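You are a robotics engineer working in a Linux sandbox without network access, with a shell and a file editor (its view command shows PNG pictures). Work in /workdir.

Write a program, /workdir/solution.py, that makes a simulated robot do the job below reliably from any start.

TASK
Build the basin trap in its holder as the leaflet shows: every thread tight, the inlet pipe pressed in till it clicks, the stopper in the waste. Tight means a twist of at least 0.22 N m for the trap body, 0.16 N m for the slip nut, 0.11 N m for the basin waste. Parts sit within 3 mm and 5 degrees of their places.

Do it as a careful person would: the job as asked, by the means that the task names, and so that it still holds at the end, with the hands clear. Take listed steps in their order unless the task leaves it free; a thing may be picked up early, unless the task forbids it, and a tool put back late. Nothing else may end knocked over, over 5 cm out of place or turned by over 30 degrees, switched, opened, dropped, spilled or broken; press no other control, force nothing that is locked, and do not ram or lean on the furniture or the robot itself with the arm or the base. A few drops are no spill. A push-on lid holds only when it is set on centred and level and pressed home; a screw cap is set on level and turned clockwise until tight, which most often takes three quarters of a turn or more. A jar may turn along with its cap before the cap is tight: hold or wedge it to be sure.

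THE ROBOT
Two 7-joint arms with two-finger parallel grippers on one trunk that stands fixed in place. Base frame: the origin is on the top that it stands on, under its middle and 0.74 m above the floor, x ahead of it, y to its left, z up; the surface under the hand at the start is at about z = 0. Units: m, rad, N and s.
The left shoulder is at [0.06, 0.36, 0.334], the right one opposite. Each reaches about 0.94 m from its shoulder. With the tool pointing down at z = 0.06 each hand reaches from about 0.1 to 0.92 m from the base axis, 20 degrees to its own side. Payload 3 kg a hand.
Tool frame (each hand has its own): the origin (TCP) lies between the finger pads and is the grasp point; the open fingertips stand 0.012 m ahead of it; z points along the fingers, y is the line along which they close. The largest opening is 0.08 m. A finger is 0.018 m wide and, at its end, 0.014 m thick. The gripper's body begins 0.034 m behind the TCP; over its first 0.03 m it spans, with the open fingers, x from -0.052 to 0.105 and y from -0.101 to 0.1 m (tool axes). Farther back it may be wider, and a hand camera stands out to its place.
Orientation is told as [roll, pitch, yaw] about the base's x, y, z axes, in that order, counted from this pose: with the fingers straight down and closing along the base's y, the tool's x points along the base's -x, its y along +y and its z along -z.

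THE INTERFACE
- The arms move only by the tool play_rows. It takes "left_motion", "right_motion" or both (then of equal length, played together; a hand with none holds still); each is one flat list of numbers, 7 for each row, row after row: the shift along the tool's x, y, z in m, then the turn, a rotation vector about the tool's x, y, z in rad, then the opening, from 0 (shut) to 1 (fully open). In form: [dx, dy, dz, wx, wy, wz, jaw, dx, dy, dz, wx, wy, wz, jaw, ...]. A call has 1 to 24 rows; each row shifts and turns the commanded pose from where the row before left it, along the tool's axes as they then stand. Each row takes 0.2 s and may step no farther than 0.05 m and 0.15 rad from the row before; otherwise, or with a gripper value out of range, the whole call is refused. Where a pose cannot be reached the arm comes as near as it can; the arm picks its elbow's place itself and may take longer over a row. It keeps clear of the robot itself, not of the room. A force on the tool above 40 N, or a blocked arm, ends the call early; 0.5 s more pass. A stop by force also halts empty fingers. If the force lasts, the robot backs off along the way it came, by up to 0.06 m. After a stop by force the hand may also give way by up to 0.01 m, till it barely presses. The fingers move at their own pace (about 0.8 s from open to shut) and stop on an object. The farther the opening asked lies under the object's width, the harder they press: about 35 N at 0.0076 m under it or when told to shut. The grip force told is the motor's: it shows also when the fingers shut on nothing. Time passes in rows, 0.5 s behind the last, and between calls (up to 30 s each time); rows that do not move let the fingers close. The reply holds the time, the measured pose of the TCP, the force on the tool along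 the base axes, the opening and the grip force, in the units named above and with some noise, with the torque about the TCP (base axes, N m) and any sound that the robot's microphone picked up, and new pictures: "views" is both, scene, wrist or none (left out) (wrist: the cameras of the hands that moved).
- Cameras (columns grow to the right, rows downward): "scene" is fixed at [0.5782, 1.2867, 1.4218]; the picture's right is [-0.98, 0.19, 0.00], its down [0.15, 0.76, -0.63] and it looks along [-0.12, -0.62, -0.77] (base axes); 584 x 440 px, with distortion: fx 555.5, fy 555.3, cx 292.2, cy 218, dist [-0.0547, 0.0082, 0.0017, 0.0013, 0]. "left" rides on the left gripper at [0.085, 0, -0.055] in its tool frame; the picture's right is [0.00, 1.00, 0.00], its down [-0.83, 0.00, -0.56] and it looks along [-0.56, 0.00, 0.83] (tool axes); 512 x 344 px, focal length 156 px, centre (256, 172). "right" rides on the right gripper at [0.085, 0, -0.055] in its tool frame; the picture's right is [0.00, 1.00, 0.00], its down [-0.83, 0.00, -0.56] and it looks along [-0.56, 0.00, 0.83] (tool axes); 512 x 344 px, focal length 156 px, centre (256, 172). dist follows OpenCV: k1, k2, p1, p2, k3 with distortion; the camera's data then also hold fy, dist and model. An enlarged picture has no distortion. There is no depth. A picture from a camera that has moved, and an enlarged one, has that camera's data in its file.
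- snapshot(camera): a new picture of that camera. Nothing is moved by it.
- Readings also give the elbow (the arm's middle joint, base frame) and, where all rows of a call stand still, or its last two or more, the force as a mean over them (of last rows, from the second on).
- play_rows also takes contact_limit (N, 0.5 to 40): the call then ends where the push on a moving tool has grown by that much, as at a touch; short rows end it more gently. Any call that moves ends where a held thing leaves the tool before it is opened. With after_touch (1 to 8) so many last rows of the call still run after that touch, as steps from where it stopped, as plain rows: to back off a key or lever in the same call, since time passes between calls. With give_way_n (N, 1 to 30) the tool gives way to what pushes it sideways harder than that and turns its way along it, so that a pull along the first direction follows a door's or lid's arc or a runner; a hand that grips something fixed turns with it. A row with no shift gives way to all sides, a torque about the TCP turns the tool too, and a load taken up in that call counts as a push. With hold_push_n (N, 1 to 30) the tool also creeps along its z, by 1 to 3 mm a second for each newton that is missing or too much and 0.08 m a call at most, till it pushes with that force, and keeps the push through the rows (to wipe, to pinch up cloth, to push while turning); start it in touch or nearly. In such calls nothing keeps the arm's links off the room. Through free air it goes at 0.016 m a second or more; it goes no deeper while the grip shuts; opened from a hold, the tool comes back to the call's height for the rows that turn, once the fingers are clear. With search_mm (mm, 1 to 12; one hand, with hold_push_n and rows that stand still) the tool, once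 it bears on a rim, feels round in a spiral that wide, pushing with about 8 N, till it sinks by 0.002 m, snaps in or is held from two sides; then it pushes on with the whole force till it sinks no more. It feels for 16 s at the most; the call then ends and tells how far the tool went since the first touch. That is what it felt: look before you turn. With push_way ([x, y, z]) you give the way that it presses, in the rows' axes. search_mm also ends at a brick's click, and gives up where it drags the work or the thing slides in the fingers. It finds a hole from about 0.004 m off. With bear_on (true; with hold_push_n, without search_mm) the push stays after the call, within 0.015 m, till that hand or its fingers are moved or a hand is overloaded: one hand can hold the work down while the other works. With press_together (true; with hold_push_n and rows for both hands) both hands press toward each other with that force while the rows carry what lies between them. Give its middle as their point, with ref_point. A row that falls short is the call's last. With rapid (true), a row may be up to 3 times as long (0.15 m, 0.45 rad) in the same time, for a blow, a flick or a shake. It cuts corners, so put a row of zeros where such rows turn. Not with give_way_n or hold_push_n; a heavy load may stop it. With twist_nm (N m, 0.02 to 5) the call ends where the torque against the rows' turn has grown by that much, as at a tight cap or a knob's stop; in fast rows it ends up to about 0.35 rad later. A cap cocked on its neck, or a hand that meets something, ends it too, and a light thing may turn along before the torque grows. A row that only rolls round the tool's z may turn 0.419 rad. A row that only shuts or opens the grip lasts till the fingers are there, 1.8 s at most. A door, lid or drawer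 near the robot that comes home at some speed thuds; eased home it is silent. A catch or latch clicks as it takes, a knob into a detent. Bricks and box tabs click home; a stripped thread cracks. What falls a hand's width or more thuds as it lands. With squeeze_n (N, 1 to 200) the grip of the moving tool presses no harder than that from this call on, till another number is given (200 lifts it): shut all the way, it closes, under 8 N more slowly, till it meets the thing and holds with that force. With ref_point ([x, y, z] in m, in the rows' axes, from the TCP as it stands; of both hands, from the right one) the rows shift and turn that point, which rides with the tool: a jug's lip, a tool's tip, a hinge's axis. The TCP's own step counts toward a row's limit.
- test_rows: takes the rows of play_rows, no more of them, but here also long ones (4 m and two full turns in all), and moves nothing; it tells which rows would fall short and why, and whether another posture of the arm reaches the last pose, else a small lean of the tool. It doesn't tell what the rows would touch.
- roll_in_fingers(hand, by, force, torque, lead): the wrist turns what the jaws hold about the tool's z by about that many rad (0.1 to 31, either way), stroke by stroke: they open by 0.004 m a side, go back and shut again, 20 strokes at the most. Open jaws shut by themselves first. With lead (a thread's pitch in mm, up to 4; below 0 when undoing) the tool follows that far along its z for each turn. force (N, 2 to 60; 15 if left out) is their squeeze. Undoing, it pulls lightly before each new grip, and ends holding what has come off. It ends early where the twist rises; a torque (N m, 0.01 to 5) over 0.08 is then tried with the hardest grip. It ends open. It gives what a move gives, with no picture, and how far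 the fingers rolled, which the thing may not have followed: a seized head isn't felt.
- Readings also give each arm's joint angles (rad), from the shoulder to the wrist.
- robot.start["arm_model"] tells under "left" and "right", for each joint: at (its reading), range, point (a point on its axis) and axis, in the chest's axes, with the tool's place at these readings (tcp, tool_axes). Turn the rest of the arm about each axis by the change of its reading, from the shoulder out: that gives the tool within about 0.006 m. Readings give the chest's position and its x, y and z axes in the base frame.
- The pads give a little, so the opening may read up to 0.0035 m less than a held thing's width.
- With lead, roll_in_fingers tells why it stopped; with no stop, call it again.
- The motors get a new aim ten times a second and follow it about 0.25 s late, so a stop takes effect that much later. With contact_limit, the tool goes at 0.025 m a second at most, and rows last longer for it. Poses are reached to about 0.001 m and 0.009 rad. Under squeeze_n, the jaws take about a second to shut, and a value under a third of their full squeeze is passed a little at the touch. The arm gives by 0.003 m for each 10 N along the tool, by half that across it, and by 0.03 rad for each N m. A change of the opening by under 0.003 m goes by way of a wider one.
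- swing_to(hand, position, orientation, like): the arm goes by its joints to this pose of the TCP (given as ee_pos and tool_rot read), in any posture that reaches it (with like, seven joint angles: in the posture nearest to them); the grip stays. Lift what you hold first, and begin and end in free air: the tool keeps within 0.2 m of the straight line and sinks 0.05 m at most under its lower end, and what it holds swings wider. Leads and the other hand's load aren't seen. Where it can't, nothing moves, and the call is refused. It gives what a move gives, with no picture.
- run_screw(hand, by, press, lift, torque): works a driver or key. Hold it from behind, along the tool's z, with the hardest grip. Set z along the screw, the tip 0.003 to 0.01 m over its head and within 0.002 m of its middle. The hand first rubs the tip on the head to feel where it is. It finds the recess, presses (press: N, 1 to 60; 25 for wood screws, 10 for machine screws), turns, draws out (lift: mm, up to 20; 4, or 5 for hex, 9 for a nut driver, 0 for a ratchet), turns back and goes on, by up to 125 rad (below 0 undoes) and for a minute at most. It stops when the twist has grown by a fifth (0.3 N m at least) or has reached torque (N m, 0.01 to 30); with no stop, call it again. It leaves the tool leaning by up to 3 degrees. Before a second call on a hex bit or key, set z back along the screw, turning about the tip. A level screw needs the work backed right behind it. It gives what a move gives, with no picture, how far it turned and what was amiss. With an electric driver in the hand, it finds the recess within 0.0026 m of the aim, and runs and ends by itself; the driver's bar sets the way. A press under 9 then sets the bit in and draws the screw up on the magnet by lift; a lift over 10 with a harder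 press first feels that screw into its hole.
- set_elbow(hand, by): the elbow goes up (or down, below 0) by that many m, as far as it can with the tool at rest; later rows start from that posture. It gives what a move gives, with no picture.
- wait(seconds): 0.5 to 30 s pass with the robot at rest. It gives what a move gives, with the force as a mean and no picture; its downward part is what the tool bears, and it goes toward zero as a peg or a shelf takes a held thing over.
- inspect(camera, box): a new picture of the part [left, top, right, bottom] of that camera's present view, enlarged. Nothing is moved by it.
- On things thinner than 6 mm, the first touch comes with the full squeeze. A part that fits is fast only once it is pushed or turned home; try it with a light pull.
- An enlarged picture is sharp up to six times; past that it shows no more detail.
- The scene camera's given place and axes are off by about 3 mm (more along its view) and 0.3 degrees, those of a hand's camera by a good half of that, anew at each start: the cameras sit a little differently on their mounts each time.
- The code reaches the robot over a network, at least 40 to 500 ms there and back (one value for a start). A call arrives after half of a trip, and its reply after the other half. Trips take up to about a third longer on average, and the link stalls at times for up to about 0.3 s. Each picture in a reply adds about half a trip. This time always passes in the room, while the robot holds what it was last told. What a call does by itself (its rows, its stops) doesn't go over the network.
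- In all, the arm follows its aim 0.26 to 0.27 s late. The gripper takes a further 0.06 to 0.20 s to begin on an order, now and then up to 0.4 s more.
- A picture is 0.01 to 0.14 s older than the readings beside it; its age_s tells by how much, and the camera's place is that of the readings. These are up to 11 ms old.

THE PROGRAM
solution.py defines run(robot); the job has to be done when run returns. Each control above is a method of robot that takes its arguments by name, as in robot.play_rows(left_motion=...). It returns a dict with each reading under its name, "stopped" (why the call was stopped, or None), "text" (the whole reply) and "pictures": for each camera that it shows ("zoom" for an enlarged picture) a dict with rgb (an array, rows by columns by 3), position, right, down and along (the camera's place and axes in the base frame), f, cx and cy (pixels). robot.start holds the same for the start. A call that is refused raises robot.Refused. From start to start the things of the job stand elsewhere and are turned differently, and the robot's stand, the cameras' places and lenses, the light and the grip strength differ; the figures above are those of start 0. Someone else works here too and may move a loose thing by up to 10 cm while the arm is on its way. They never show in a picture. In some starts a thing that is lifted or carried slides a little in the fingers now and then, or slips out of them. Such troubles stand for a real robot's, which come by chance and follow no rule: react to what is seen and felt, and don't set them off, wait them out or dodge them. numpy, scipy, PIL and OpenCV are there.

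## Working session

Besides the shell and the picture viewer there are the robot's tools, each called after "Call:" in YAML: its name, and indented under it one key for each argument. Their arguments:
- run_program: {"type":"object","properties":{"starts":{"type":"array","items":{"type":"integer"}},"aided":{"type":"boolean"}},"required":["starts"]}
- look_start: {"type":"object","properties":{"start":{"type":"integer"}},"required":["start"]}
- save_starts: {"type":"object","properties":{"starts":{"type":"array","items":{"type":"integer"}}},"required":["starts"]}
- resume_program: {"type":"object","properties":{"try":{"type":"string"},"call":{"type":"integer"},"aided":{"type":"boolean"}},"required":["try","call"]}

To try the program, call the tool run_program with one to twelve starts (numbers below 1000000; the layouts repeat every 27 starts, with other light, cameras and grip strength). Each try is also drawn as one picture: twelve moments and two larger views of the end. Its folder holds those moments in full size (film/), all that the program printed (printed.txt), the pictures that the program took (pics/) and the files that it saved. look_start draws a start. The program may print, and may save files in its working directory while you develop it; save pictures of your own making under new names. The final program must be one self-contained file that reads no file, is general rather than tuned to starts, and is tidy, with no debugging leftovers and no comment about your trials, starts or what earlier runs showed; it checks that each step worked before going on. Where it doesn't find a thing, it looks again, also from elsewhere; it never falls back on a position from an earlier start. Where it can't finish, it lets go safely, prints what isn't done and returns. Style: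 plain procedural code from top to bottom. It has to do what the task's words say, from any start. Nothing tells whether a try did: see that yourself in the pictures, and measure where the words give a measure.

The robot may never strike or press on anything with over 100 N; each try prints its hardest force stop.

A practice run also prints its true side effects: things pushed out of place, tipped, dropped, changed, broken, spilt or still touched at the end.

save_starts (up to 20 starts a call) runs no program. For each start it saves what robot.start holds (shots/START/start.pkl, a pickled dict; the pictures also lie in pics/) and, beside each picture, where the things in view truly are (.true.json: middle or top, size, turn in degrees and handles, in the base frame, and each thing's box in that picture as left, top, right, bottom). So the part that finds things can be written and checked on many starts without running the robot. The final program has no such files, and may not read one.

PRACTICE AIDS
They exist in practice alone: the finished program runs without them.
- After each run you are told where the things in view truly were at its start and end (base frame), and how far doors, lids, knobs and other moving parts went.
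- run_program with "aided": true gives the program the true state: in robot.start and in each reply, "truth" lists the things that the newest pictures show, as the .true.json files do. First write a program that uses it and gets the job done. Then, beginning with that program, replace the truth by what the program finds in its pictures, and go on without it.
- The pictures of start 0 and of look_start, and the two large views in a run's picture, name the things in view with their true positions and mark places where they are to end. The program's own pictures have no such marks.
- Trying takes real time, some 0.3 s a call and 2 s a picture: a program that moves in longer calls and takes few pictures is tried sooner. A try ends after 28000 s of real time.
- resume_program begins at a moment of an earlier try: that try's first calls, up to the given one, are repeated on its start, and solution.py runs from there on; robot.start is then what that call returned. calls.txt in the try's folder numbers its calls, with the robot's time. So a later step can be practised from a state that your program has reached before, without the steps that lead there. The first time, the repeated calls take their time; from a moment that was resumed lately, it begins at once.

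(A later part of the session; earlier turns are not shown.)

View /workdir/tmp/a.png

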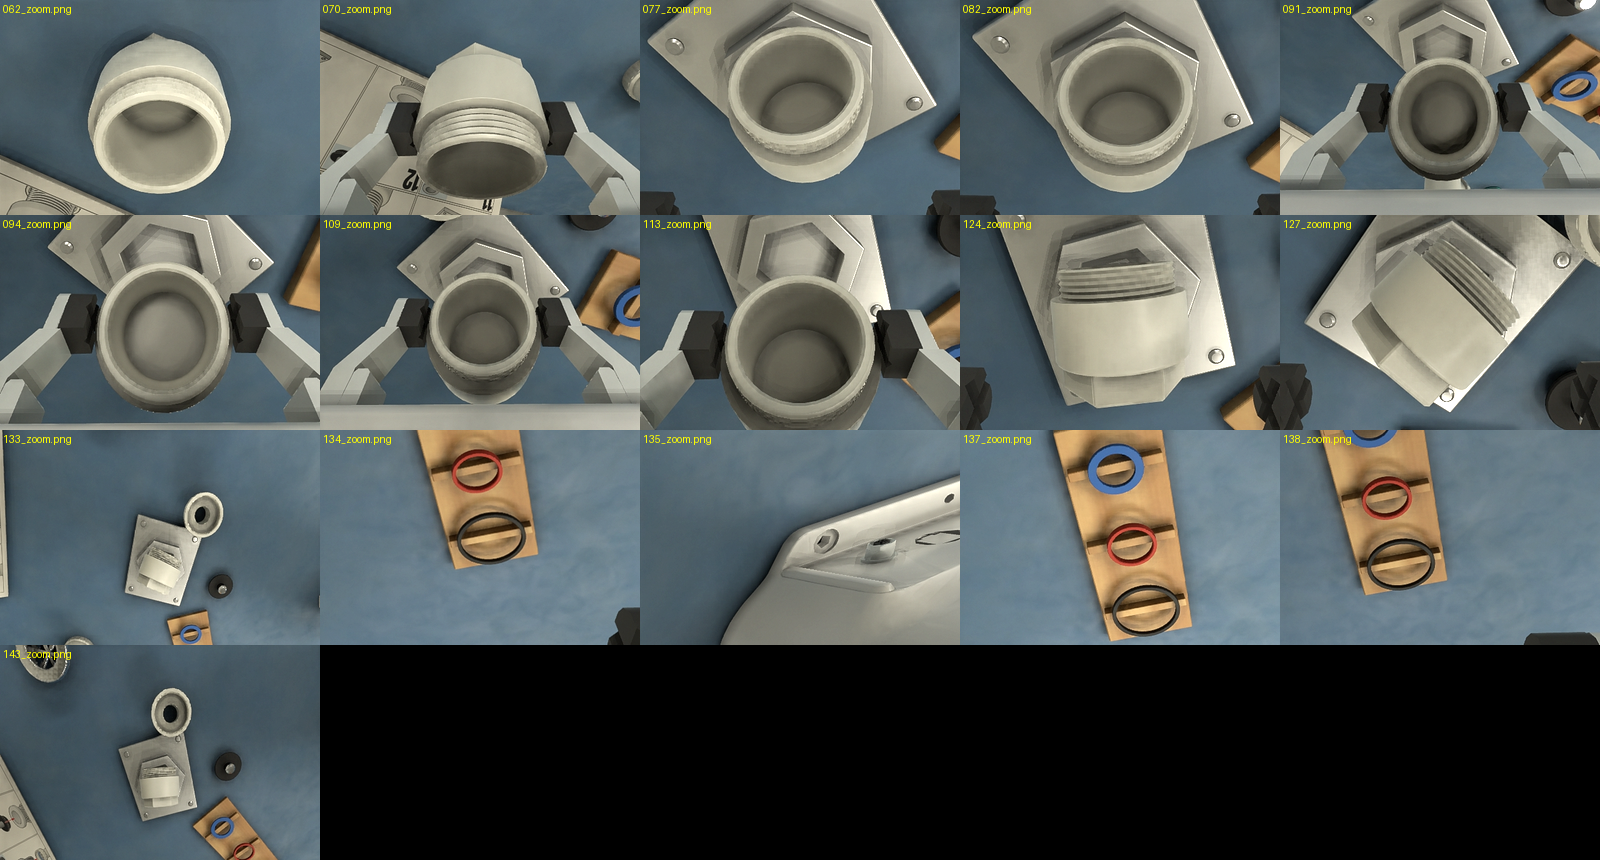

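```bash
cd /workdir; cat src/00_head.py src/45_fit.py
```

```text
"""Build the basin trap in its holder, part by part in the leaflet's order.

The hand cameras find the parts on the table and measure each one again before it is gripped, in the fingers and on
the trap. Threads are turned to a set twist, and the inlet pipe is pressed till it clicks. Units: m, rad, N.
"""
import cv2
import numpy as np
from scipy.spatial.transform import Rotation as Rot

HANDS = ('left', 'right')
UP = np.array([0., 0., 1.])
TOOL_DOWN = np.diag([-1., 1., -1.])
FULL_OPENING, FINGERTIP, FINGER_WIDTH = 0.08, 0.012, 0.018
# The turns of the tool about the vertical, and its leans about the closing line, among which plans choose.
YAWS, LEANS = np.radians(np.arange(0, 360, 15)), (0, 0.3, -0.3, 0.6, -0.6, -0.8, 0.85, 1.0, 1.25)

# What the program knows at the moment: the robot, its last readings and the things on the table.
S = {}


class Trouble(Exception):
    """A step went wrong in a way that the step itself cannot mend."""


class Missing(Trouble):
    """A part is not where it was held or put."""


# ---------------------------------------------------------------- measuring by edges

# The shares of a thing's lines that edges bear out in a fit that is taken, and in one that is beyond doubt.
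GOOD_FIT, SURE_FIT = 0.52, 0.65
# The share of a chrome part that does not mirror the table.
CHROME_SHARE = 0.5
# How far a fit may move a part that stands level, and one that may lie in any pose.
STANDING, FALLEN = [0.003, 0.003, 0, 0, 0, 0, 0.007], [0.003, 0.003, 0.002, 0.08, 0.08, 0.1, 0.004]


def edge_field(view, blur=0.0):
    """Products of the picture's slopes, from which follows how sharp an edge is in any direction."""
    if 'field' not in view:
        smooth = cv2.GaussianBlur(np.sqrt(view['rgb'] + 4), (0, 0), 0.9)
        across, down = cv2.Sobel(smooth, -1, 1, 0, ksize=1), cv2.Sobel(smooth, -1, 0, 1, ksize=1)
        view['field'] = np.dstack([(a * b).sum(-1) for a, b in ((across, across), (across, down), (down, down))])
    return cv2.GaussianBlur(view['field'], (0, 0), blur) if blur else view['field']


def sharpness(field, pixels, normals):
    """How much more the picture changes along the normals than across them."""
    xx, xy, yy = np.moveaxis(sample(field, pixels), -1, 0)
    x, y = normals[..., 0], normals[..., 1]
    return np.sqrt(np.maximum((xx - yy) * (x * x - y * y) + 4 * xy * x * y, 0))


def hidden_by_part(name, points, eye):
    """Which points lie behind a part; the points and the eye are given in the part's frame."""
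    part = PARTS[name]
    if 'section' not in part:
        section = cv2.fillPoly(np.zeros((480, 140), np.uint8), [np.int32(np.round(part['outline'] * 4000)) + 1], 1)
        part['section'] = cv2.erode(np.column_stack([section[:, 1], section[:, 1:]]), np.ones((3, 3), np.uint8))
    rays = points[:, None] + np.arange(0.0015, 0.15, 0.0008)[:, None] * unit(eye - points)[:, None]
    hidden = sample(part['section'], np.dstack([np.hypot(rays[..., 0], rays[..., 1]), rays[..., 2]]) * 4000 + 1) > 0
    if name == 'trap body':
        for near, far, radius in OUTLET + [0.0003, -0.0003, -0.0003]:
            hidden |= ((rays[..., 0] > near) & (rays[..., 0] < far)
                       & (np.hypot(rays[..., 1], rays[..., 2] - OUTLET_HEIGHT) < radius))
    return hidden.any(1)


def outlet_lines(eye):
    """Points on the rims and the contour of the trap body's outlet, with their directions."""
    axis, eye = np.eye(3)[0], eye - OUTLET_HEIGHT * UP
    around = np.roll(heading(np.linspace(0, 2 * np.pi, 40, endpoint=False)), 1, -1)
    points = [reach * axis + OUTLET[1, 2] * around for reach in OUTLET[1, :2]]
    directions = [np.cross(axis, around)] * 2
    for near, far, radius in OUTLET:
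        for side in (1, -1):
            angle = np.arctan2(eye[2], eye[1]) + side * np.arccos(min(radius / np.hypot(*eye[1:]), 1))
            points.append(np.linspace(near, far, 8)[1:-1, None] * axis + radius * np.roll(heading(angle), 1))
            directions.append(np.tile(axis, (6, 1)))
    return np.vstack(points) + OUTLET_HEIGHT * UP, np.vstack(directions)


def hex_lines(eye):
    """Points on the lower edges of the cup's hex foot that face the eye, with their directions."""
    outward = np.repeat(heading(np.arange(6) * np.pi / 3), 12, 0)
    along = np.cross(UP, outward)
    points = HEX_FOOT * (outward + np.tile(np.linspace(-0.5, 0.5, 12), 6)[:, None] * along)
    facing = ((eye - points) * outward).sum(1) > 0
    return points[facing], along[facing]


def round_lines(name, eye):
    """Points on the rims and the contour of a turned part, with their directions."""
    outline, around = PARTS[name]['outline'], heading(np.linspace(0, 2 * np.pi, 72, endpoint=False))
    points = [radius * around + height * UP for radius, height in PARTS[name]['rims']]
    directions = [np.cross(UP, around)] * len(points)
    distance, facing = np.hypot(*eye[:2]), bearing(eye)
    for low, high in zip(outline, outline[1:]):
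        if high[1] - low[1] > 0.012 and abs(high[0] - low[0]) < 0.0004 and distance > 1.3 * low[0]:
            wall = np.linspace(low, high, int((high[1] - low[1]) / 0.003))[1:-1]
            for side in (1, -1):
                points.append(wall[:, :1] * heading(facing + side * np.arccos(low[0] / distance)) + wall[:, 1:] * UP)
                directions.append(np.tile(UP, (len(wall), 1)))
    return np.vstack(points), np.vstack(directions)


def holder_lines():
    """Points on the upper edges of the holder's socket and plate, with their directions."""
    corners = heading(np.radians(np.arange(30, 391, 60))) / np.cos(np.pi / 6)
    rings = [corners * apothem + HOLDER_TOP * UP for apothem in HOLDER_HEXAGONS]
    rings.append(np.array([(1, 1, 1), (-1, 1, 1), (-1, -1, 1), (1, -1, 1), (1, 1, 1)]) * HOLDER_PLATE)
    sides = [(a, b) for ring in rings for a, b in zip(ring, ring[1:])]
    return (np.vstack([np.linspace(a, b, 16)[1:-1] for a, b in sides]),
            np.vstack([np.tile(unit(b - a), (14, 1)) for a, b in sides]))


def hidden_by_others(name, points, eye):
    """Which points of a thing lie behind the other parts near it."""
    hidden = np.zeros(len(points), bool)
    for other, thing in S['things'].items():
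        if other != name and len(points) and np.linalg.norm(thing['foot'][:2] - points[0, :2]) < 0.12:
            inward = np.linalg.inv(thing['axes']).T
            hidden |= hidden_by_part(other, (points - thing['foot']) @ inward, (eye - thing['foot']) @ inward)
    return hidden


def seen_lines(view, name, foot, axes, lines=None):
    """The points of a thing's lines that nothing hides in a view, in its own frame, and their normals there."""
    eye = camera(view)[0]
    if name == 'holder':
        local, directions = holder_lines()
    else:
        own_eye = np.linalg.solve(axes, eye - foot)
        local, directions = lines(own_eye) if lines else round_lines(name, own_eye)
        seen = ~hidden_by_part(name, local, own_eye)
        local, directions = local[seen], directions[seen]
    points = foot + local @ axes.T
    pixels = project(view, points)
    seen = in_picture(view, pixels, 3) & ~hidden_by_robot(view, points, 0.0) & ~hidden_by_others(name, points, eye)
    along = unit(project(view, points + 1e-4 * directions @ axes.T) - pixels + 1e-9)
    return local[seen], (along[:, ::-1] * [-1, 1])[seen]


def seek(views, name, foot, axes, reach):
    """The place within reach along the base axes at which a thing's lines lie best on edges, and how well."""
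    lines = [seen_lines(view, name, foot, axes) for view in views]
    step = max(np.linalg.norm(reach) / 16, 0.0005)
    offsets = np.stack(np.meshgrid(*[np.arange(-int(r / step), int(r / step) + 1) * step for r in reach]), -1)
    feet = foot + offsets.reshape(-1, 3)
    scores = np.zeros(len(feet))
    for view, (local, normals) in zip(views, lines):
        blur = 0.3 * step * view['f'] / np.linalg.norm(foot - view['place'])
        pixels = project(view, feet[:, None] + local[::2] @ axes.T)
        scores += np.tanh(sharpness(edge_field(view, blur), pixels, normals[::2]) / 0.5).sum(1)
    return feet[scores.argmax()], scores.max() / max(sum(len(local[::2]) for local, _ in lines), 20)


def nearest_edges(view, pixels, normals, reach):
    """How far along the normals the best near edge lies from each pixel, and how much to trust it."""
    offsets, rows = np.arange(-reach - 0.5, reach + 0.6, 0.5), np.arange(len(pixels))
    sharp = sharpness(edge_field(view, 0.6), pixels[:, None] + offsets[:, None] * normals[:, None], normals[:, None])
    peaks = (sharp[:, 1:-1] >= sharp[:, 2:]) & (sharp[:, 1:-1] >= sharp[:, :-2])
    best = np.argmax(peaks * sharp[:, 1:-1] * np.exp(-0.5 * (offsets[1:-1] / reach) ** 2), 1)
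    window = np.clip(best[:, None] + 1 + np.arange(-4, 5), 0, len(offsets) - 1)
    top = sharp[rows, best + 1]
    mass = np.maximum(sharp[rows[:, None], window] - 0.75 * top[:, None], 0) + 1e-9
    return (mass * offsets[window]).sum(1) / mass.sum(1), peaks[rows, best] * ramp(top, 0.08, 0.5)


def fit(views, name, foot, axes, spread, reaches=(6, 4, 3, 3), about=None):
    """Adjust a thing's pose to the views' edges.

    Spread tells how far to trust, in this order: its place and its turn (in the frame given as about, else at its
    foot along the base axes), its width, and the place and the turn of the camera on its mount.
    Gives the foot, the axes, the mount's error and the share of the thing's lines that edges bear out.
    """
    error, spread = S['mount error'][views[0]['hand']], np.pad(spread, (0, 13 - len(spread)))
    free, change = np.eye(13)[spread > 0], np.zeros(13)
    origin, frame = about or (foot, np.eye(3))

    def posed(change):
        turn = turned(frame @ change[3:6])
        return origin + frame @ change[:3] + turn @ (foot - origin), turn @ axes

    def pixels(change, view, local):
        place, turn = posed(change)
        return project(view, place + (local + change[6] * local * [1, 1, 0]) @ turn.T, error + change[7:])

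    for reach in reaches:
        slopes, offsets, trust = [], [], []
        for view in views:
            local, normals = seen_lines(view, name, *posed(change))
            here = pixels(change, view, local)
            offset, weight = nearest_edges(view, here, normals, reach)
            slopes.append([((pixels(change + 1e-6 * one, view, local) - here) * normals).sum(1) / 1e-6 for one in free])
            offsets.append(offset)
            trust.append(weight)
        slopes, offsets, trust = np.hstack(slopes).T, np.hstack(offsets), np.hstack(trust)
        move, stiffness = np.zeros(len(free)), (free @ spread) ** -2.0
        for _ in range(6):
            weight = trust / (1 + ((offsets - slopes @ move) / (reach / 4)) ** 2) / 9
            move = np.linalg.solve(slopes.T @ (slopes * weight[:, None]) + np.diag(stiffness),
                                   slopes.T @ (weight * offsets) - stiffness * (free @ change))
        change = change + move @ free
    borne_out = (np.sqrt(trust) * (np.abs(offsets - slopes @ move) < 1.5)).sum() / max(len(trust), 40)
    return *posed(change), error + change[7:], borne_out


def wide_reaches(view, foot, distance):
    """The reaches in pixels for a fit that may be off by a distance."""
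    wide = max(distance * view['f'] / np.linalg.norm(foot - view['place']), 4)
    return wide, (wide + 4) / 2, 4, 3, 3


def likely_guesses(view, name, guesses, reach, weigh=lambda foot, axes: 1):
    """The few most promising of these guesses of a part's foot and axes, each moved within reach."""
    sought = [(*seek([view], name, *guess, reach), guess[1]) for guess in guesses]
    sought.sort(key=lambda one: -one[1] * weigh(one[0], one[2]))
    return [(foot, axes) for foot, _, axes in sought[:8]]


def fit_or_seek(view, name, guesses, reach, spread, about=None, tilt_cost=0.0):
    """Fit a part from the first of the guesses; if that is poor, a clearly better fit from any of them wins."""
    def merit(one):
        return one[3] - tilt_cost * np.linalg.norm(one[1][:, 2] - guesses[0][1][:, 2])

    first = fit([view], name, *guesses[0], spread, wide_reaches(view, guesses[0][0], 0.0015), about)
    if first[3] > SURE_FIT:
        return first
    other = max((fit([view], name, *guess, spread, about=about)
                 for guess in likely_guesses(view, name, guesses, reach)), key=merit)
    return other if merit(other) > merit(first) + 0.12 else first


def likeness(view, name):
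    """How much each pixel of a view has a part's colour."""
    classes = colour_classes(cv2.GaussianBlur(view['rgb'], (0, 0), 1) * S['balance'][view['hand']])
    return classes[PARTS[name]['colour']] * (1 - classes['wood'])


def surfaces(name, foot, axes):
    """A part's surfaces as grids of points; the second of the trap body's is its outlet."""
    around = heading(YAWS)
    grids = [[radius * around + height * UP for radius, height in PARTS[name]['outline']]]
    if name == 'trap body':
        grids.append([np.roll(radius * around + reach * UP, 1, -1) + OUTLET_HEIGHT * UP
                      for *ends, radius in OUTLET for reach in ends])
    return [foot + np.array(grid) @ axes.T for grid in grids]


def outside_by(view, grids, place):
    """How far each pixel lies outside of what the surfaces cover, in metres at a place's distance; below 0 inside."""
    mask = np.zeros(view['rgb'].shape[:2], np.uint8)
    for grid in grids:
        pixels = np.int32(np.round(project(view, grid)))
        if (np.abs(pixels) < 5000).all():
            corners = [np.roll(pixels, step, (0, 1)) for step in ((0, 0), (0, 1), (1, 1), (1, 0))]
            for facet in np.stack(corners, 2).reshape(-1, 4, 2):
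                cv2.fillConvexPoly(mask, facet, 1)
    pixels = cv2.distanceTransform(1 - mask, cv2.DIST_L2, 3) - cv2.distanceTransform(mask, cv2.DIST_L2, 3)
    return pixels * np.linalg.norm(place - view['place']) / view['f']


def clear_of_others(view, name, place):
    """Which pixels show no other known thing that could be taken for a part near this place."""
    grids = [grid for other, thing in S['things'].items() if other != name
             for grid in surfaces(other, thing['foot'], thing['axes'])]
    if PARTS[name]['colour'] in ('pale', 'chrome'):
        plate = np.array([(1, 1, 0), (-1, 1, 0), (-1, -1, 0), (1, -1, 0)]) * HOLDER_PLATE
        socket = heading(np.radians(np.arange(30, 360, 60))) * HOLDER_HEXAGONS[1] / np.cos(np.pi / 6)
        grids += [np.array([placed(ring, S['holder'][None])[0] for ring in (rim, rim + top * UP, 0 * rim + top * UP)])
                  for rim, top in ((plate, HOLDER_PLATE[2]), (socket, HOLDER_TOP))]
    return outside_by(view, grids, place) > 0.003


def fit_fallen(view, name, middle, reach, known=()):
    """Fit a part that lies near a place in any pose, on the table or on the holder or the board there.

    The best fit is that whose lines lie on edges and whose colour ends at its outline; known poses have a start.
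    """
    part = PARTS[name]
    under = max([top for thing, (x, y, radius, top) in obstacles() if thing in ('holder', 'board')
                 and np.hypot(middle[0] - x, middle[1] - y) < radius + part['radius']] + [0])
    poses = [(0, 0)] + [(np.pi, 0)] * (name not in (*SEALS, 'waste stopper'))
    poses += [(tilt, yaw) for tilt in part['lying'] for yaw in YAWS]
    poses += [(0.25, yaw) for yaw in YAWS[::3] if under]
    guesses = []
    for tilt, yaw in poses:
        axes = turned(yaw * UP) @ turned([0, tilt, 0])
        foot = middle - axes[:, 2] * part['height'] / 2
        guesses.append((np.append(foot[:2], foot_height(name, axes) + under / 2), axes))
    colour, clear = likeness(view, name), clear_of_others(view, name, middle)

    def contrast(foot, axes):
        distance = outside_by(view, surfaces(name, foot, axes)[:1], middle)
        inside, outside = ((colour * clear)[band].sum() / max(clear[band].sum(), 0.3 * band.sum(), 1)
                           for band in (np.abs(distance - side) < 0.002 for side in (-0.0028, 0.0028)))
        return np.clip((inside - outside) / (CHROME_SHARE if part['colour'] == 'chrome' else 1), 0.01, 1)

    fits = [fit([view], name, *guess, FALLEN, wide_reaches(view, middle, 0.0035))
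            for guess in [*known, *likely_guesses(view, name, guesses, (reach, reach, under / 2), contrast)]]
    merits = np.array([np.sqrt(quality * contrast(foot, axes)) for foot, axes, _, quality in fits])
    best = np.argmax(merits + 0.06 * (np.arange(len(fits)) < len(known)))
    return *fits[best][:2], merits[best]


def best_turn(views, name, lines, reach):
    """Turn a part about its own axis, within reach, to where the lines lie best on edges; gives how well they do."""
    thing, scores = S['things'][name], []
    turns = np.arange(-reach, reach, np.radians(1 if reach < 1 else 3))
    fields = [edge_field(view, 1.5) for view in views]
    for turn in turns:
        axes, total, count = thing['axes'] @ turned(turn * UP), 0, 15
        for view, field in zip(views, fields):
            local, normals = seen_lines(view, name, thing['foot'], axes, lines)
            total += np.tanh(sharpness(field, project(view, thing['foot'] + local @ axes.T), normals) / 0.5).sum()
            count += len(local)
        scores.append(total / count)
    offsets = wrap(turns - turns[np.argmax(scores)], 2 * reach)
    weight = np.maximum(np.array(scores) - 0.8 * max(scores), 1e-9) * (np.abs(offsets) < 0.15)
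    thing['axes'] = thing['axes'] @ turned((turns[np.argmax(scores)] + weight @ offsets / weight.sum()) * UP)
    return max(scores)


def best_ring(view, name, colour, poses):
    """Of poses of a ring, each as its foot, the bearing of its high side and its tilt, the one most in its colour."""
    outline, around = PARTS[name]['outline'], heading(np.linspace(0, 2 * np.pi, 30, endpoint=False))
    inset = outline.mean(0) + 0.6 * (outline - outline.mean(0))
    feet, angles, tilts = (np.array(values) for values in zip(*poses))
    axes = turned(tilts[:, None] * np.cross(heading(angles), UP))
    local = np.vstack([radius * around + height * UP for radius, height in inset])
    points = feet[:, None] + local @ axes.swapaxes(1, 2)
    values, matches = sample(colour, project(view, points)), []
    for index in np.argsort(-values.sum(1))[:60]:
        seen = ~hidden_by_others(name, points[index], camera(view)[0])
        matches.append((values[index, seen].sum() / max(seen.sum(), 20), index))
    return max(matches)[0], poses[max(matches)[1]]
```

```bash
cd /workdir; cat src/50_plan.py; cat src/30_move.py
```

```text
# ---------------------------------------------------------------- planning

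def obstacles():
    """Upright cylinders that stand for the things on the table: name, then x, y, radius and top."""
    found = []
    if S['holder'] is not None:
        found += [('holder', (*S['holder'][:2], 0.078, 0.012)), ('holder', (*S['holder'][:2], 0.04, HOLDER_TOP))]
    if S['board'] is not None:
        along = heading(S['board'][2])[:2]
        found += [('board', (*(S['board'][:2] + s * along), 0.048, RIB_TOP)) for s in np.linspace(-0.08, 0.08, 5)]
    for name, thing in S['things'].items():
        if name != S['held']:
            part, axis = PARTS[name], thing['axes'][:, 2]
            middle, lean = thing['foot'] + axis * part['height'] / 2, np.hypot(*axis[:2])
            top = middle[2] + abs(axis[2]) * part['height'] / 2 + lean * part['radius']
            found.append((name, (*middle[:2], np.hypot(part['radius'], lean * part['height'] / 2), top)))
            if name == 'trap body':
                outlet = thing['foot'] + thing['axes'] @ [0.038, 0, OUTLET_HEIGHT]
                found.append(('outlet', (*outlet[:2], 0.026, outlet[2] + OUTLET[1, 2])))
    return found


def trap_top():
    return max([HOLDER_TOP] + [S['things'][name]['foot'][2] + PARTS[name]['height'] for name in S['built']])


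def free_spots(near):
    """Some places on the table before the robot that have room all round, the best first."""
    spots, best = map_points(10).reshape(-1, 3), []
    posts = [cylinder[:3] for _, cylinder in obstacles()] + [(x, y, 0.15) for x, y, _ in [*SHOULDERS, 0 * UP]]
    room = np.min([np.hypot(spots[:, 0] - x, spots[:, 1] - y) - radius for x, y, radius in posts]
                  + [(spots @ planes[:, :3].T - planes[:, 3]).max(1) - 0.08 for planes in S['solids'].values()]
                  + [(S['table'][:, 3] - spots @ S['table'][:, :3].T).min(1), spots[:, 0] - 0.1,
                     0.78 - np.linalg.norm(spots, axis=1)], 0)
    order = np.argsort(np.linalg.norm(spots - near, axis=1) + 6 * np.maximum(0.11 - room, 0))
    for spot in spots[order[room[order] > 0.06]]:
        if len(best) < 10 and all(np.linalg.norm(spot - other) > 0.055 for other in best):
            best.append(spot)
    return best


def plan_column(hand, low, rise, axes, opening, skip=(), way=UP, tries=6):
    """The ways, best first, in which a tool with any of these axes can draw back from its low place."""
    index, q = postures(hand, low, axes, tries)
    if not len(q):
        return []
    low, way = (np.broadcast_to(vectors, (len(axes), 3))[index] for vectors in (low, way))
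    axes, track, gap, good = axes[index], [], np.ones(len(q)), np.ones(len(q), bool)
    for distance in np.linspace(0, rise, int(rise / 0.03) + 2):
        q, done = inverse(hand, low + distance * way, axes, q, rounds=8)
        track.append(q)
        gap, good = np.minimum(gap, clearance(hand, q, opening, skip=skip, alone=True)), good & done
    cost = (np.maximum(awkwardness(hand, track[0]), awkwardness(hand, q)) + 1000 * np.maximum(0.04 - gap, 0) ** 2
            + 0.015 / (np.clip(gap, 0, 0.04) + 0.002))
    return [dict(hand=hand, cost=cost[i], index=index[i], axes=axes[i], way=way[i], track=np.array(track)[:, i],
                 opening=opening) for i in np.argsort(cost) if good[i] and gap[i] > 0]


def cheapest(plans, what):
    if not plans:
        raise Trouble('no arm can reach ' + what)
    return min(plans, key=lambda plan: plan['cost'])


def nearest_plan(plans, what):
    """The best of the plans, counting how far their arms have to swing."""
    return cheapest([dict(plan, cost=plan['cost'] + 0.07 * np.abs(plan['track'][-1] - joints(plan['hand'])).max())
                     for plan in plans], what)


def wide_opening(name):
    """An opening that clears a part where it is gripped."""
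    return 2 * PARTS[name]['radius'] + 0.011 if name in SEALS else min(STEPS[name]['width'] + 0.025, FULL_OPENING)


def finger_depth(axes):
    """How far below the TCP the lowest corner of a fingertip lies."""
    return FINGER_WIDTH / 2 * abs(axes[2, 0]) - FINGERTIP * axes[2, 2]


def above_table(place, axes):
    """Whether the gripper's body clears the table in this pose."""
    return place[2] + (HAND_BALLS[:, :3] @ axes[2] - HAND_BALLS[:, 3]).min() > 0.005


def placing_axes(name, hold, free=False):
    """Tool axes that stand a held part upright, and turned as the holder or the leaflet asks unless free."""
    tilt = np.cross(hold[1][:, 2], -UP)
    size = np.arctan2(np.linalg.norm(tilt), -hold[1][2, 2])
    level = turned(unit(tilt) * size) if size > 0.03 else np.eye(3)
    front, yaws = TOOL_DOWN @ level @ hold[1][:, 0], YAWS
    if name == 'trap cup' and not free:
        yaws = S['holder'][2] + np.arange(6) * np.pi / 3 - bearing(front)
    if name == 'trap body' and not free:
        yaws = np.array([bearing(S['table'][3]) + TURN_TO_TIGHT - bearing(front)])
    return tool_axes(yaws) @ level


def plan_over_trap(hand, name, foot_in_hand, axes):
    """Ways, best first, to lower a held part from above the trap to its place; a thread wants room in the wrist."""
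    rest = np.append(S['holder'][:2], trap_top() if name in SEALS else STEPS[name]['seat'])
    plans = plan_column(hand, rest - axes @ foot_in_hand, trap_top() + (0.03 if name in SEALS else 0.022) - rest[2],
                        axes, wide_opening(name), S['built'] + ['holder', 'outlet'])
    for plan in plans if STEPS[name]['twist'] else []:
        plan['cost'] += 0.15 * (plan['track'][0, 6] - S['arm'][hand]['range'][6].mean()) ** 2
    return sorted(plans, key=lambda plan: plan['cost'])


def plan_set_down(hand):
    """A way to set the held part on a free spot: upright, else so that it tips upright, else lying."""
    name, (foot_in_hand, axes_in_hand) = S['held'], S['hold']
    part, spots = PARTS[name], free_spots(S['things'][name]['foot'] * [1, 1, 0])
    upright, lean = placing_axes(name, S['hold'], free=True), np.arctan2(axes_in_hand[0, 2], -axes_in_hand[2, 2])
    choices = [(share * part['tipping'], gap) for gap in (0, 0.014) for share in (0, 0.3, 0.6, 0.85)]
    for tilt, gap in choices + sorted((lying + more, 0) for lying in part['lying'] for more in (0, 0.25, 0.5)):
        axes = upright @ turned([0, -np.copysign(tilt, lean), 0])
        feet = -part['height'] / 2 * axes @ axes_in_hand[:, 2]
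        feet[:, 2] = foot_height(name, axes[0] @ axes_in_hand) + gap
        if above_table(feet[0] - axes[0] @ foot_in_hand, axes[0]):
            plans = [dict(plan, cost=plan['cost'] + 0.25 * rank, foot=spot + feet[plan['index']], tilt=tilt, gap=gap)
                     for rank, spot in enumerate(spots)
                     for plan in plan_column(hand, spot + feet - axes @ foot_in_hand, 0.07, axes, FULL_OPENING)]
            if plans:
                return nearest_plan(plans, 'the table')
    raise Trouble('there is no room to set the %s down' % name)


def level_grasps(name):
    """Ways to grip a part that stands level: tool axes, the TCP as seen from the part's foot, and a cost."""
    grip, on_rib = STEPS[name]['grip'], S['things'][name]['foot'][2] > RIB_TOP / 2
    choices = [(S['board'][2] + np.add.outer([np.pi / 2, -np.pi / 2], np.multiply(shares, ASLANT[name])).ravel(),
                grip, cost) for shares, cost in (([0, -0.3, 0.3], 0), ([-0.65, 0.65], 1), ([-1, 1], 2)) if on_rib]
    choices += [(YAWS + between * YAWS[1], max(grip, FINGERTIP + 0.001), 12 * on_rib + 9 * abs(between))
                for between in (0, -1 / 3, 1 / 3)]
    for yaws, grip, cost in choices:
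        for lean in LEANS:
            axes = tool_axes(yaws) @ turned([0, lean, 0])
            yield axes, (grip + finger_depth(axes[0]) - FINGERTIP) * UP, cost + 4 * (lean != 0) + 2 * abs(lean)


def fallen_grasps(name):
    """The same for a part in any pose: the fingers close across its axis, and lean so that they can stand it up.

    Where there is no room for that, they take it askew by its middle.
    """
    foot, axis, part = S['things'][name]['foot'], S['things'][name]['axes'][:, 2], PARTS[name]
    height, width = part['height'], 2 * part['radius']
    grip = np.clip(height - 0.034, 0.006, 0.018) if axis[2] < -0.33 else min(STEPS[name]['grip'], height - 0.004)
    for yaw in bearing(axis) + YAWS[::2]:
        skew = np.arcsin(min(abs(heading(yaw + np.pi / 2) @ axis), 0.999))
        span = min((width + FINGER_WIDTH * np.sin(skew)) / np.cos(skew), width * np.cos(skew) + height * np.sin(skew))
        if skew > 0.1 and (span > FULL_OPENING - 0.007 or name in SEALS):
            continue
        for lean in (0, 0.3, -0.3, -0.5, 0.6, 0.8, 1.0):
            axes = tool_axes(yaw) @ turned([0, lean, 0])
            release = np.arctan2(axis @ axes[:, 0], -axis @ axes[:, 2])
            short = max(release - 1.1, -0.65 - release, 0)
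            cost = 4 * short + 10 * (short > 0.85 * part['tipping']) + 0.7 * abs(lean) + abs(release)
            offset = (0 if name in SEALS else grip if skew < 0.1 else height / 2) * axis
            offset[2] = max(offset[2], finger_depth(axes) + 0.0015 - (0 if name in SEALS else foot[2]))
            yield axes[None], offset, cost + 8 * (skew > 0.1) + 4 * skew
            if name not in SEALS and skew < 0.1:
                yield axes[None], offset + 0.006 * UP, cost + 0.5


def plan_grasp(name):
    """The best hand and way to take a part from where it is.

    A part that has fallen or has to be taken aslant is only set aside, unless it is a seal.
    Otherwise the same hand must also be able to set it on the trap.
    """
    thing, level, plans = S['things'][name], stands_level(name), []
    opening = wide_opening(name) if level or name in SEALS else FULL_OPENING
    for axes, offset, cost in sorted((level_grasps if level else fallen_grasps)(name), key=lambda choice: choice[2]):
        if plans and cost > cheapest(plans, name)['cost']:
            break
        if not above_table(thing['foot'] + offset, axes[0]):
            continue
        aside = name not in SEALS and not (level and axes[0, 2, 2] < -0.999)
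        own = [name] + (['board'] if level else ['board', 'holder']) * int(name in SEALS and thing['foot'][2] > 0.005)
        own += ['outlet'] * int(name == 'trap body' and (not aside or abs(thing['axes'][2, 2]) < 0.5))
        hold = -offset @ axes[0], axes[0].T @ thing['axes']
        for hand in HANDS:
            grasps = plan_column(hand, thing['foot'] + offset, foot_height(name, -thing['axes']) + 0.05 - offset[2],
                                 axes, opening, own, unit(UP - axes[:, :, 2]), 6 if level else 12)
            over = [dict(cost=2, track=np.zeros((0, 7)))]
            if grasps and not aside:
                over = plan_over_trap(hand, name, hold[0], placing_axes(name, hold, free=True))
            for plan in grasps if over else []:
                plan['cost'] += cost + over[0]['cost'] + 0.15 * (hand != S['hand'])
                plan['cost'] += outlet_cost(plan, over) if name == 'trap body' and not aside else 0
                plans.append(dict(plan, offset=offset, aside=aside, level=level,
                                  busy=np.vstack([plan['track'][::-1], over[0]['track']])))
    return cheapest(plans, 'the ' + name)


def outlet_cost(grasp, over):
    """What speaks against a grasp of the trap body: an outlet out of sight, or an awkward turn to set it on."""
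    outlet = grasp['axes'].T @ S['things']['trap body']['axes']
    wanted = placing_axes('trap body', (None, outlet))[0]
    costs = [plan['cost'] for plan in over if plan['axes'][:, 1] @ wanted[:, 1] > 0.99]
    return 2 * (outlet[0, 0] - 0.3) ** 2 + min(costs + [over[0]['cost'] + 5]) - over[0]['cost']


def plan_steadying():
    """A way for one hand to hold the inlet pipe from the side, with one for the other to turn the waste above it."""
    inlet, inward = S['things']['inlet pipe']['foot'], heading(YAWS)
    level = np.stack([np.tile(-UP, (len(YAWS), 1)), np.cross(UP, inward), inward], -1) @ turned([0, 0.07, 0])
    neck = np.append(inlet[:2], STEADY_HEIGHT) - 0.003 * inward
    flange = np.append(inlet[:2], STEPS['basin waste']['seat'] + STEPS['basin waste']['grip'])
    swing = np.outer([-0.5, 0, 0.5], np.eye(7)[6]) * STROKE
    pairs = []
    for hand in HANDS:
        helper = other_hand(hand)
        turns = plan_column(hand, flange, 0.04, tool_axes(YAWS), FULL_OPENING, S['built'])
        for side in plan_column(helper, neck, 0.07, level, 0.06, S['built'], -level[:, :, 2], tries=16)[:40]:
            theirs, radii = robot_balls(helper, side['track'][0], 0.04)
            for turn in [one for one in turns if (one['index'] - side['index']) % (len(YAWS) // 2) == 0][:4]:
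                low, high = turn['track'][0] + swing, turn['track'][-1] + swing
                gaps = np.array([ball_gap(*robot_balls(hand, q, FULL_OPENING), theirs[0], radii).min()
                                 for q in (low, high)]) - [0.012, ARM_GAP + 0.004]
                cost = side['cost'] + awkwardness(hand, low).max() + 1500 * (np.maximum(0.025 - gaps, 0) ** 2).sum()
                pairs += [dict(cost=cost, side=side, turn=turn)] * int(gaps.min() > 0)
    return cheapest(pairs, 'the inlet pipe from the side')


def make_room(hand, busy):
    """Have the other arm wait where it is clear of this hand's arm in the busy postures, and best on its way there."""
    other = other_hand(hand)
    parks = np.array([joints(other)] + [[swing, lift, 0, bend, 0, np.pi - lift - bend, -0.8]
                                        for swing in np.linspace(-2.7, 2.7, 28)
                                        for lift, bend in ((-0.1, 2.15), (-0.5, 2.4), (-0.9, 2.5), (-0.9, 2.2))])
    gap, gap_on_way = (
        ball_gap(*robot_balls(other, parks, FULL_OPENING), middles.reshape(-1, 3), np.tile(radii, len(middles)))
        for middles, radii in (robot_balls(hand, q, FULL_OPENING)
                               for q in (np.vstack([joints(hand), busy]), np.linspace(joints(hand), busy[0], 6))))
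    room = np.array([clearance(other, q, FULL_OPENING, alone=True) for q in np.linspace(parks, parks[0], 6)[:-2]])
    distance = np.abs(parks - parks[0])[:, :6].max(1)
    cost = (200 * (np.maximum(0.08 - np.array([gap, gap_on_way]), 0) ** 2).sum(0)
            + 2000 * np.maximum(0.03 - room[0], 0) ** 2 - 15 * np.minimum(room.min(0), 0)
            + 100 * ((gap < ARM_GAP + 0.004) | (room[0] < 0.002))
            + 0.04 * distance + 0.1 * (distance > 0) + 0.3 * np.maximum(parks[:, 0], 0))
    for best in np.argsort(cost)[:6]:
        if best == 0 or find_way(other, parks[best]):
            return travel(other, parks[best]) if best else None


def go_to_start(plan):
    """Bring a plan's hand to the far end of its way, with the other arm clear of it."""
    make_room(plan['hand'], plan.get('busy', plan['track'][::-1]))
    travel(plan['hand'], plan['track'][-1])

# ---------------------------------------------------------------- moving

def call(control, **arguments):
    """Use a control of the robot and keep its readings."""
    reply = getattr(S['robot'], control)(**arguments)
    if 'left_ee_pos' in reply:
        S['now'] = reply
    S['sounds'] += str(reply.get('heard', ''))
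    if S['held'] and 'left the tool' in str(reply.get('stopped')):
        raise Missing('the %s slipped from the fingers' % S['held'])
    return reply


def joints(hand):
    return np.array(S['now'][hand + '_joint angles'])


def pose(hand):
    roll, pitch, yaw = S['now'][hand + '_tool_rot']
    return np.array(S['now'][hand + '_ee_pos']), tool_axes(yaw, pitch, roll)


def wrist_turn(hand):
    """The turn about the vertical that brings the last joint of a hand that points down to mid-range."""
    arm, q = S['arm'][hand], joints(hand)
    return (arm['range'][6].mean() - q[6]) * (forward(hand, q)[2][0, 6] @ arm['axes'][6])[2]


def play(hand, steps, **options):
    """Play rows of six numbers with the grip as last told."""
    rows = [float(value) for step in steps for value in (*step, S['jaw'][hand])]
    return call('play_rows', **{hand + '_motion': rows}, **options)


def bar(place, axes):
    """Keep the plans of this step away from a pose that the robot would not take."""
    S['barred'].append(place + HAND_BALLS[:, :3] @ axes.T)


def shift(hand, offset, turn=(0, 0, 0), stride=0.03, **options):
    """Shift and turn the tool in a straight line; both are given along the base axes."""
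    axes, offset = pose(hand)[1], np.array(offset, float)
    turn = axes.T @ turn
    count = int(max(1, np.ceil(np.linalg.norm(offset) / stride), np.ceil(np.linalg.norm(turn) / 0.14)))
    steps = [[*((axes @ turned(turn * i / count)).T @ offset / count), *(turn / count)] for i in range(count)]
    for first in range(0, count, 24):
        reply = play(hand, steps[first:first + 24], **options)
        if reply['stopped']:
            break
    return reply


def glide(hand, place, axes=None, **options):
    """Go to a pose in a straight line."""
    here, now = pose(hand)
    turn = np.zeros(3) if axes is None else Rot.from_matrix(axes @ now.T).as_rotvec()
    return shift(hand, place - here, turn, **options)


def set_opening(hand, opening, **options):
    S['jaw'][hand] = float(np.clip(opening / FULL_OPENING, 0, 1))
    return play(hand, np.zeros((2, 6)), **options)


def way_is_free(hand, start, goal, need):
    """Whether the straight way by the joints keeps the gap needed, or near its ends as much as they have."""
    count = int(np.abs(goal - start).max() / 0.04) + 3
    way = np.linspace(start, goal, count)
    gap = clearance(hand, way, S['now'][hand + '_opening'], S['load'][hand])
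    tcp = forward(hand, way)[0]
    least = np.minimum(gap[0] + 0.15 * np.linalg.norm(tcp - tcp[0], axis=1),
                       gap[-1] + 0.15 * np.linalg.norm(tcp - tcp[-1], axis=1)) - 0.003
    return (gap >= np.minimum(need, least)).all() and tcp[:, 2].min() > min(tcp[0, 2], tcp[-1, 2]) - 0.02


def stops_between(hand, start, goal):
    """Random raised postures near the straight way, and folded ones all round; the shortest detours first."""
    random = S['random']
    near = start + random.uniform(-0.1, 1.1, (150, 1)) * (goal - start) + random.normal(size=(150, 7)) * 0.15
    tcp, tool = forward(hand, near)[:2]
    tcp += random.normal(size=tcp.shape) * 0.06
    tcp[:, 2] = np.maximum(tcp[:, 2], random.uniform(0.2, 0.48, len(tcp)))
    folded = start + random.uniform(-0.2, 1.2, (150, 1)) * (goal - start)
    folded[:, 1:6] = random.uniform([-1.4, -0.5, 1.5, -0.4, -0.4], [0.3, 0.5, 2.8, 0.4, 0.4], (150, 5))
    folded[:, 5] += np.pi - folded[:, 1] - folded[:, 3]
    limits = S['arm'][hand]['range']
    stops = np.clip(np.vstack([inverse(hand, tcp, tool, near)[0], folded]), limits[:, 0] + 0.1, limits[:, 1] - 0.1)
    return stops[np.argsort(np.linalg.norm(stops - start, axis=1) + np.linalg.norm(stops - goal, axis=1))]


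def find_way(hand, goal):
    """Postures that lead to the goal through free air, found by growing ways from both ends till they meet."""
    start = joints(hand)
    for need in (0.035, 0.02, 0.008):
        if way_is_free(hand, start, goal, need):
            return [goal]
        stops, trees = stops_between(hand, start, goal), ([[start]], [[goal]])
        for stop in stops[clearance(hand, stops, S['now'][hand + '_opening'], S['load'][hand]) > need]:
            links = []
            for tree in trees:
                nearest = tree[:1] + sorted(tree[1:], key=lambda way: np.linalg.norm(way[-1] - stop))[:2]
                link = next((way for way in nearest if way_is_free(hand, way[-1], stop, need)), None)
                if link:
                    tree.append(link + [stop])
                    links.append(link)
            if len(links) == 2:
                return links[0][1:] + [stop] + links[1][::-1]
    return None


def travel(hand, goal):
    """Bring the arm into a posture, in swings short enough to keep to the planned way."""
    free = clearance(hand, goal, S['now'][hand + '_opening'], S['load'][hand])[0] > -0.002
    way = find_way(hand, goal) if free else None
    if way is None:
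        bar(*(one[0] for one in forward(hand, goal)[:2]))
        raise Trouble('no free way for the %s arm' % hand)
    for stop in way:
        start = joints(hand)
        count = int(np.ceil(max(np.abs(stop - start)[:6].max() / 0.6, abs(stop[6] - start[6]) / 1.5, 1e-3)))
        for q in np.linspace(start, stop, count + 1)[1:]:
            tcp, tool = forward(hand, q)[:2]
            try:
                reply = call('swing_to', hand=hand, position=tcp[0].tolist(),
                             orientation=tool_angles(tool[0]).tolist(), like=q.tolist())
            except S['robot'].Refused as refusal:
                bar(tcp[0], tool[0])
                raise Trouble('the %s arm cannot swing there: %s' % (hand, refusal))
            if reply['stopped']:
                raise Trouble('the %s arm was stopped: %s' % (hand, reply['stopped']))
    call('wait', seconds=0.5)


def approach(hand, place, axes, way=UP, touch=6):
    """Come up to a pose from the side that way points to, in stages and stopping at a touch; tells if it got there."""
    for distance in (0.02, 0.007, 0):
        if (pose(hand)[0] - place) @ way > distance + 0.003 or distance == 0:
            reply = glide(hand, place + distance * way, axes, contact_limit=touch)
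            if 'out of reach' in reply['text'] and np.linalg.norm(pose(hand)[0] - place - distance * way) > 0.003:
                bar(place, axes)
                return False
            if reply['stopped']:
                return False
    return True


def settle(hand, place, within):
    """Bob over a place till the arm, which lands a little differently each time, stands that near to it."""
    for slack in np.linspace(1, 3, 25):
        here, axes = pose(hand)
        if np.linalg.norm((place - here)[:2]) < within * slack and abs(place[2] - here[2]) < 0.001 * slack:
            break
        play(hand, [[*(axes.T @ offset), 0, 0, 0] for offset in (0.002 * UP, 0.6 * (place - here) - 0.002 * UP)])


def push_down(hand, force, rows=6, **options):
    """Let the tool creep down till it pushes with a force."""
    way = -pose(hand)[1][2]
    if way[2] < 0.999:
        options['push_way'] = way.tolist()
    return play(hand, np.zeros((rows, 6)), hold_push_n=force, **options)
```

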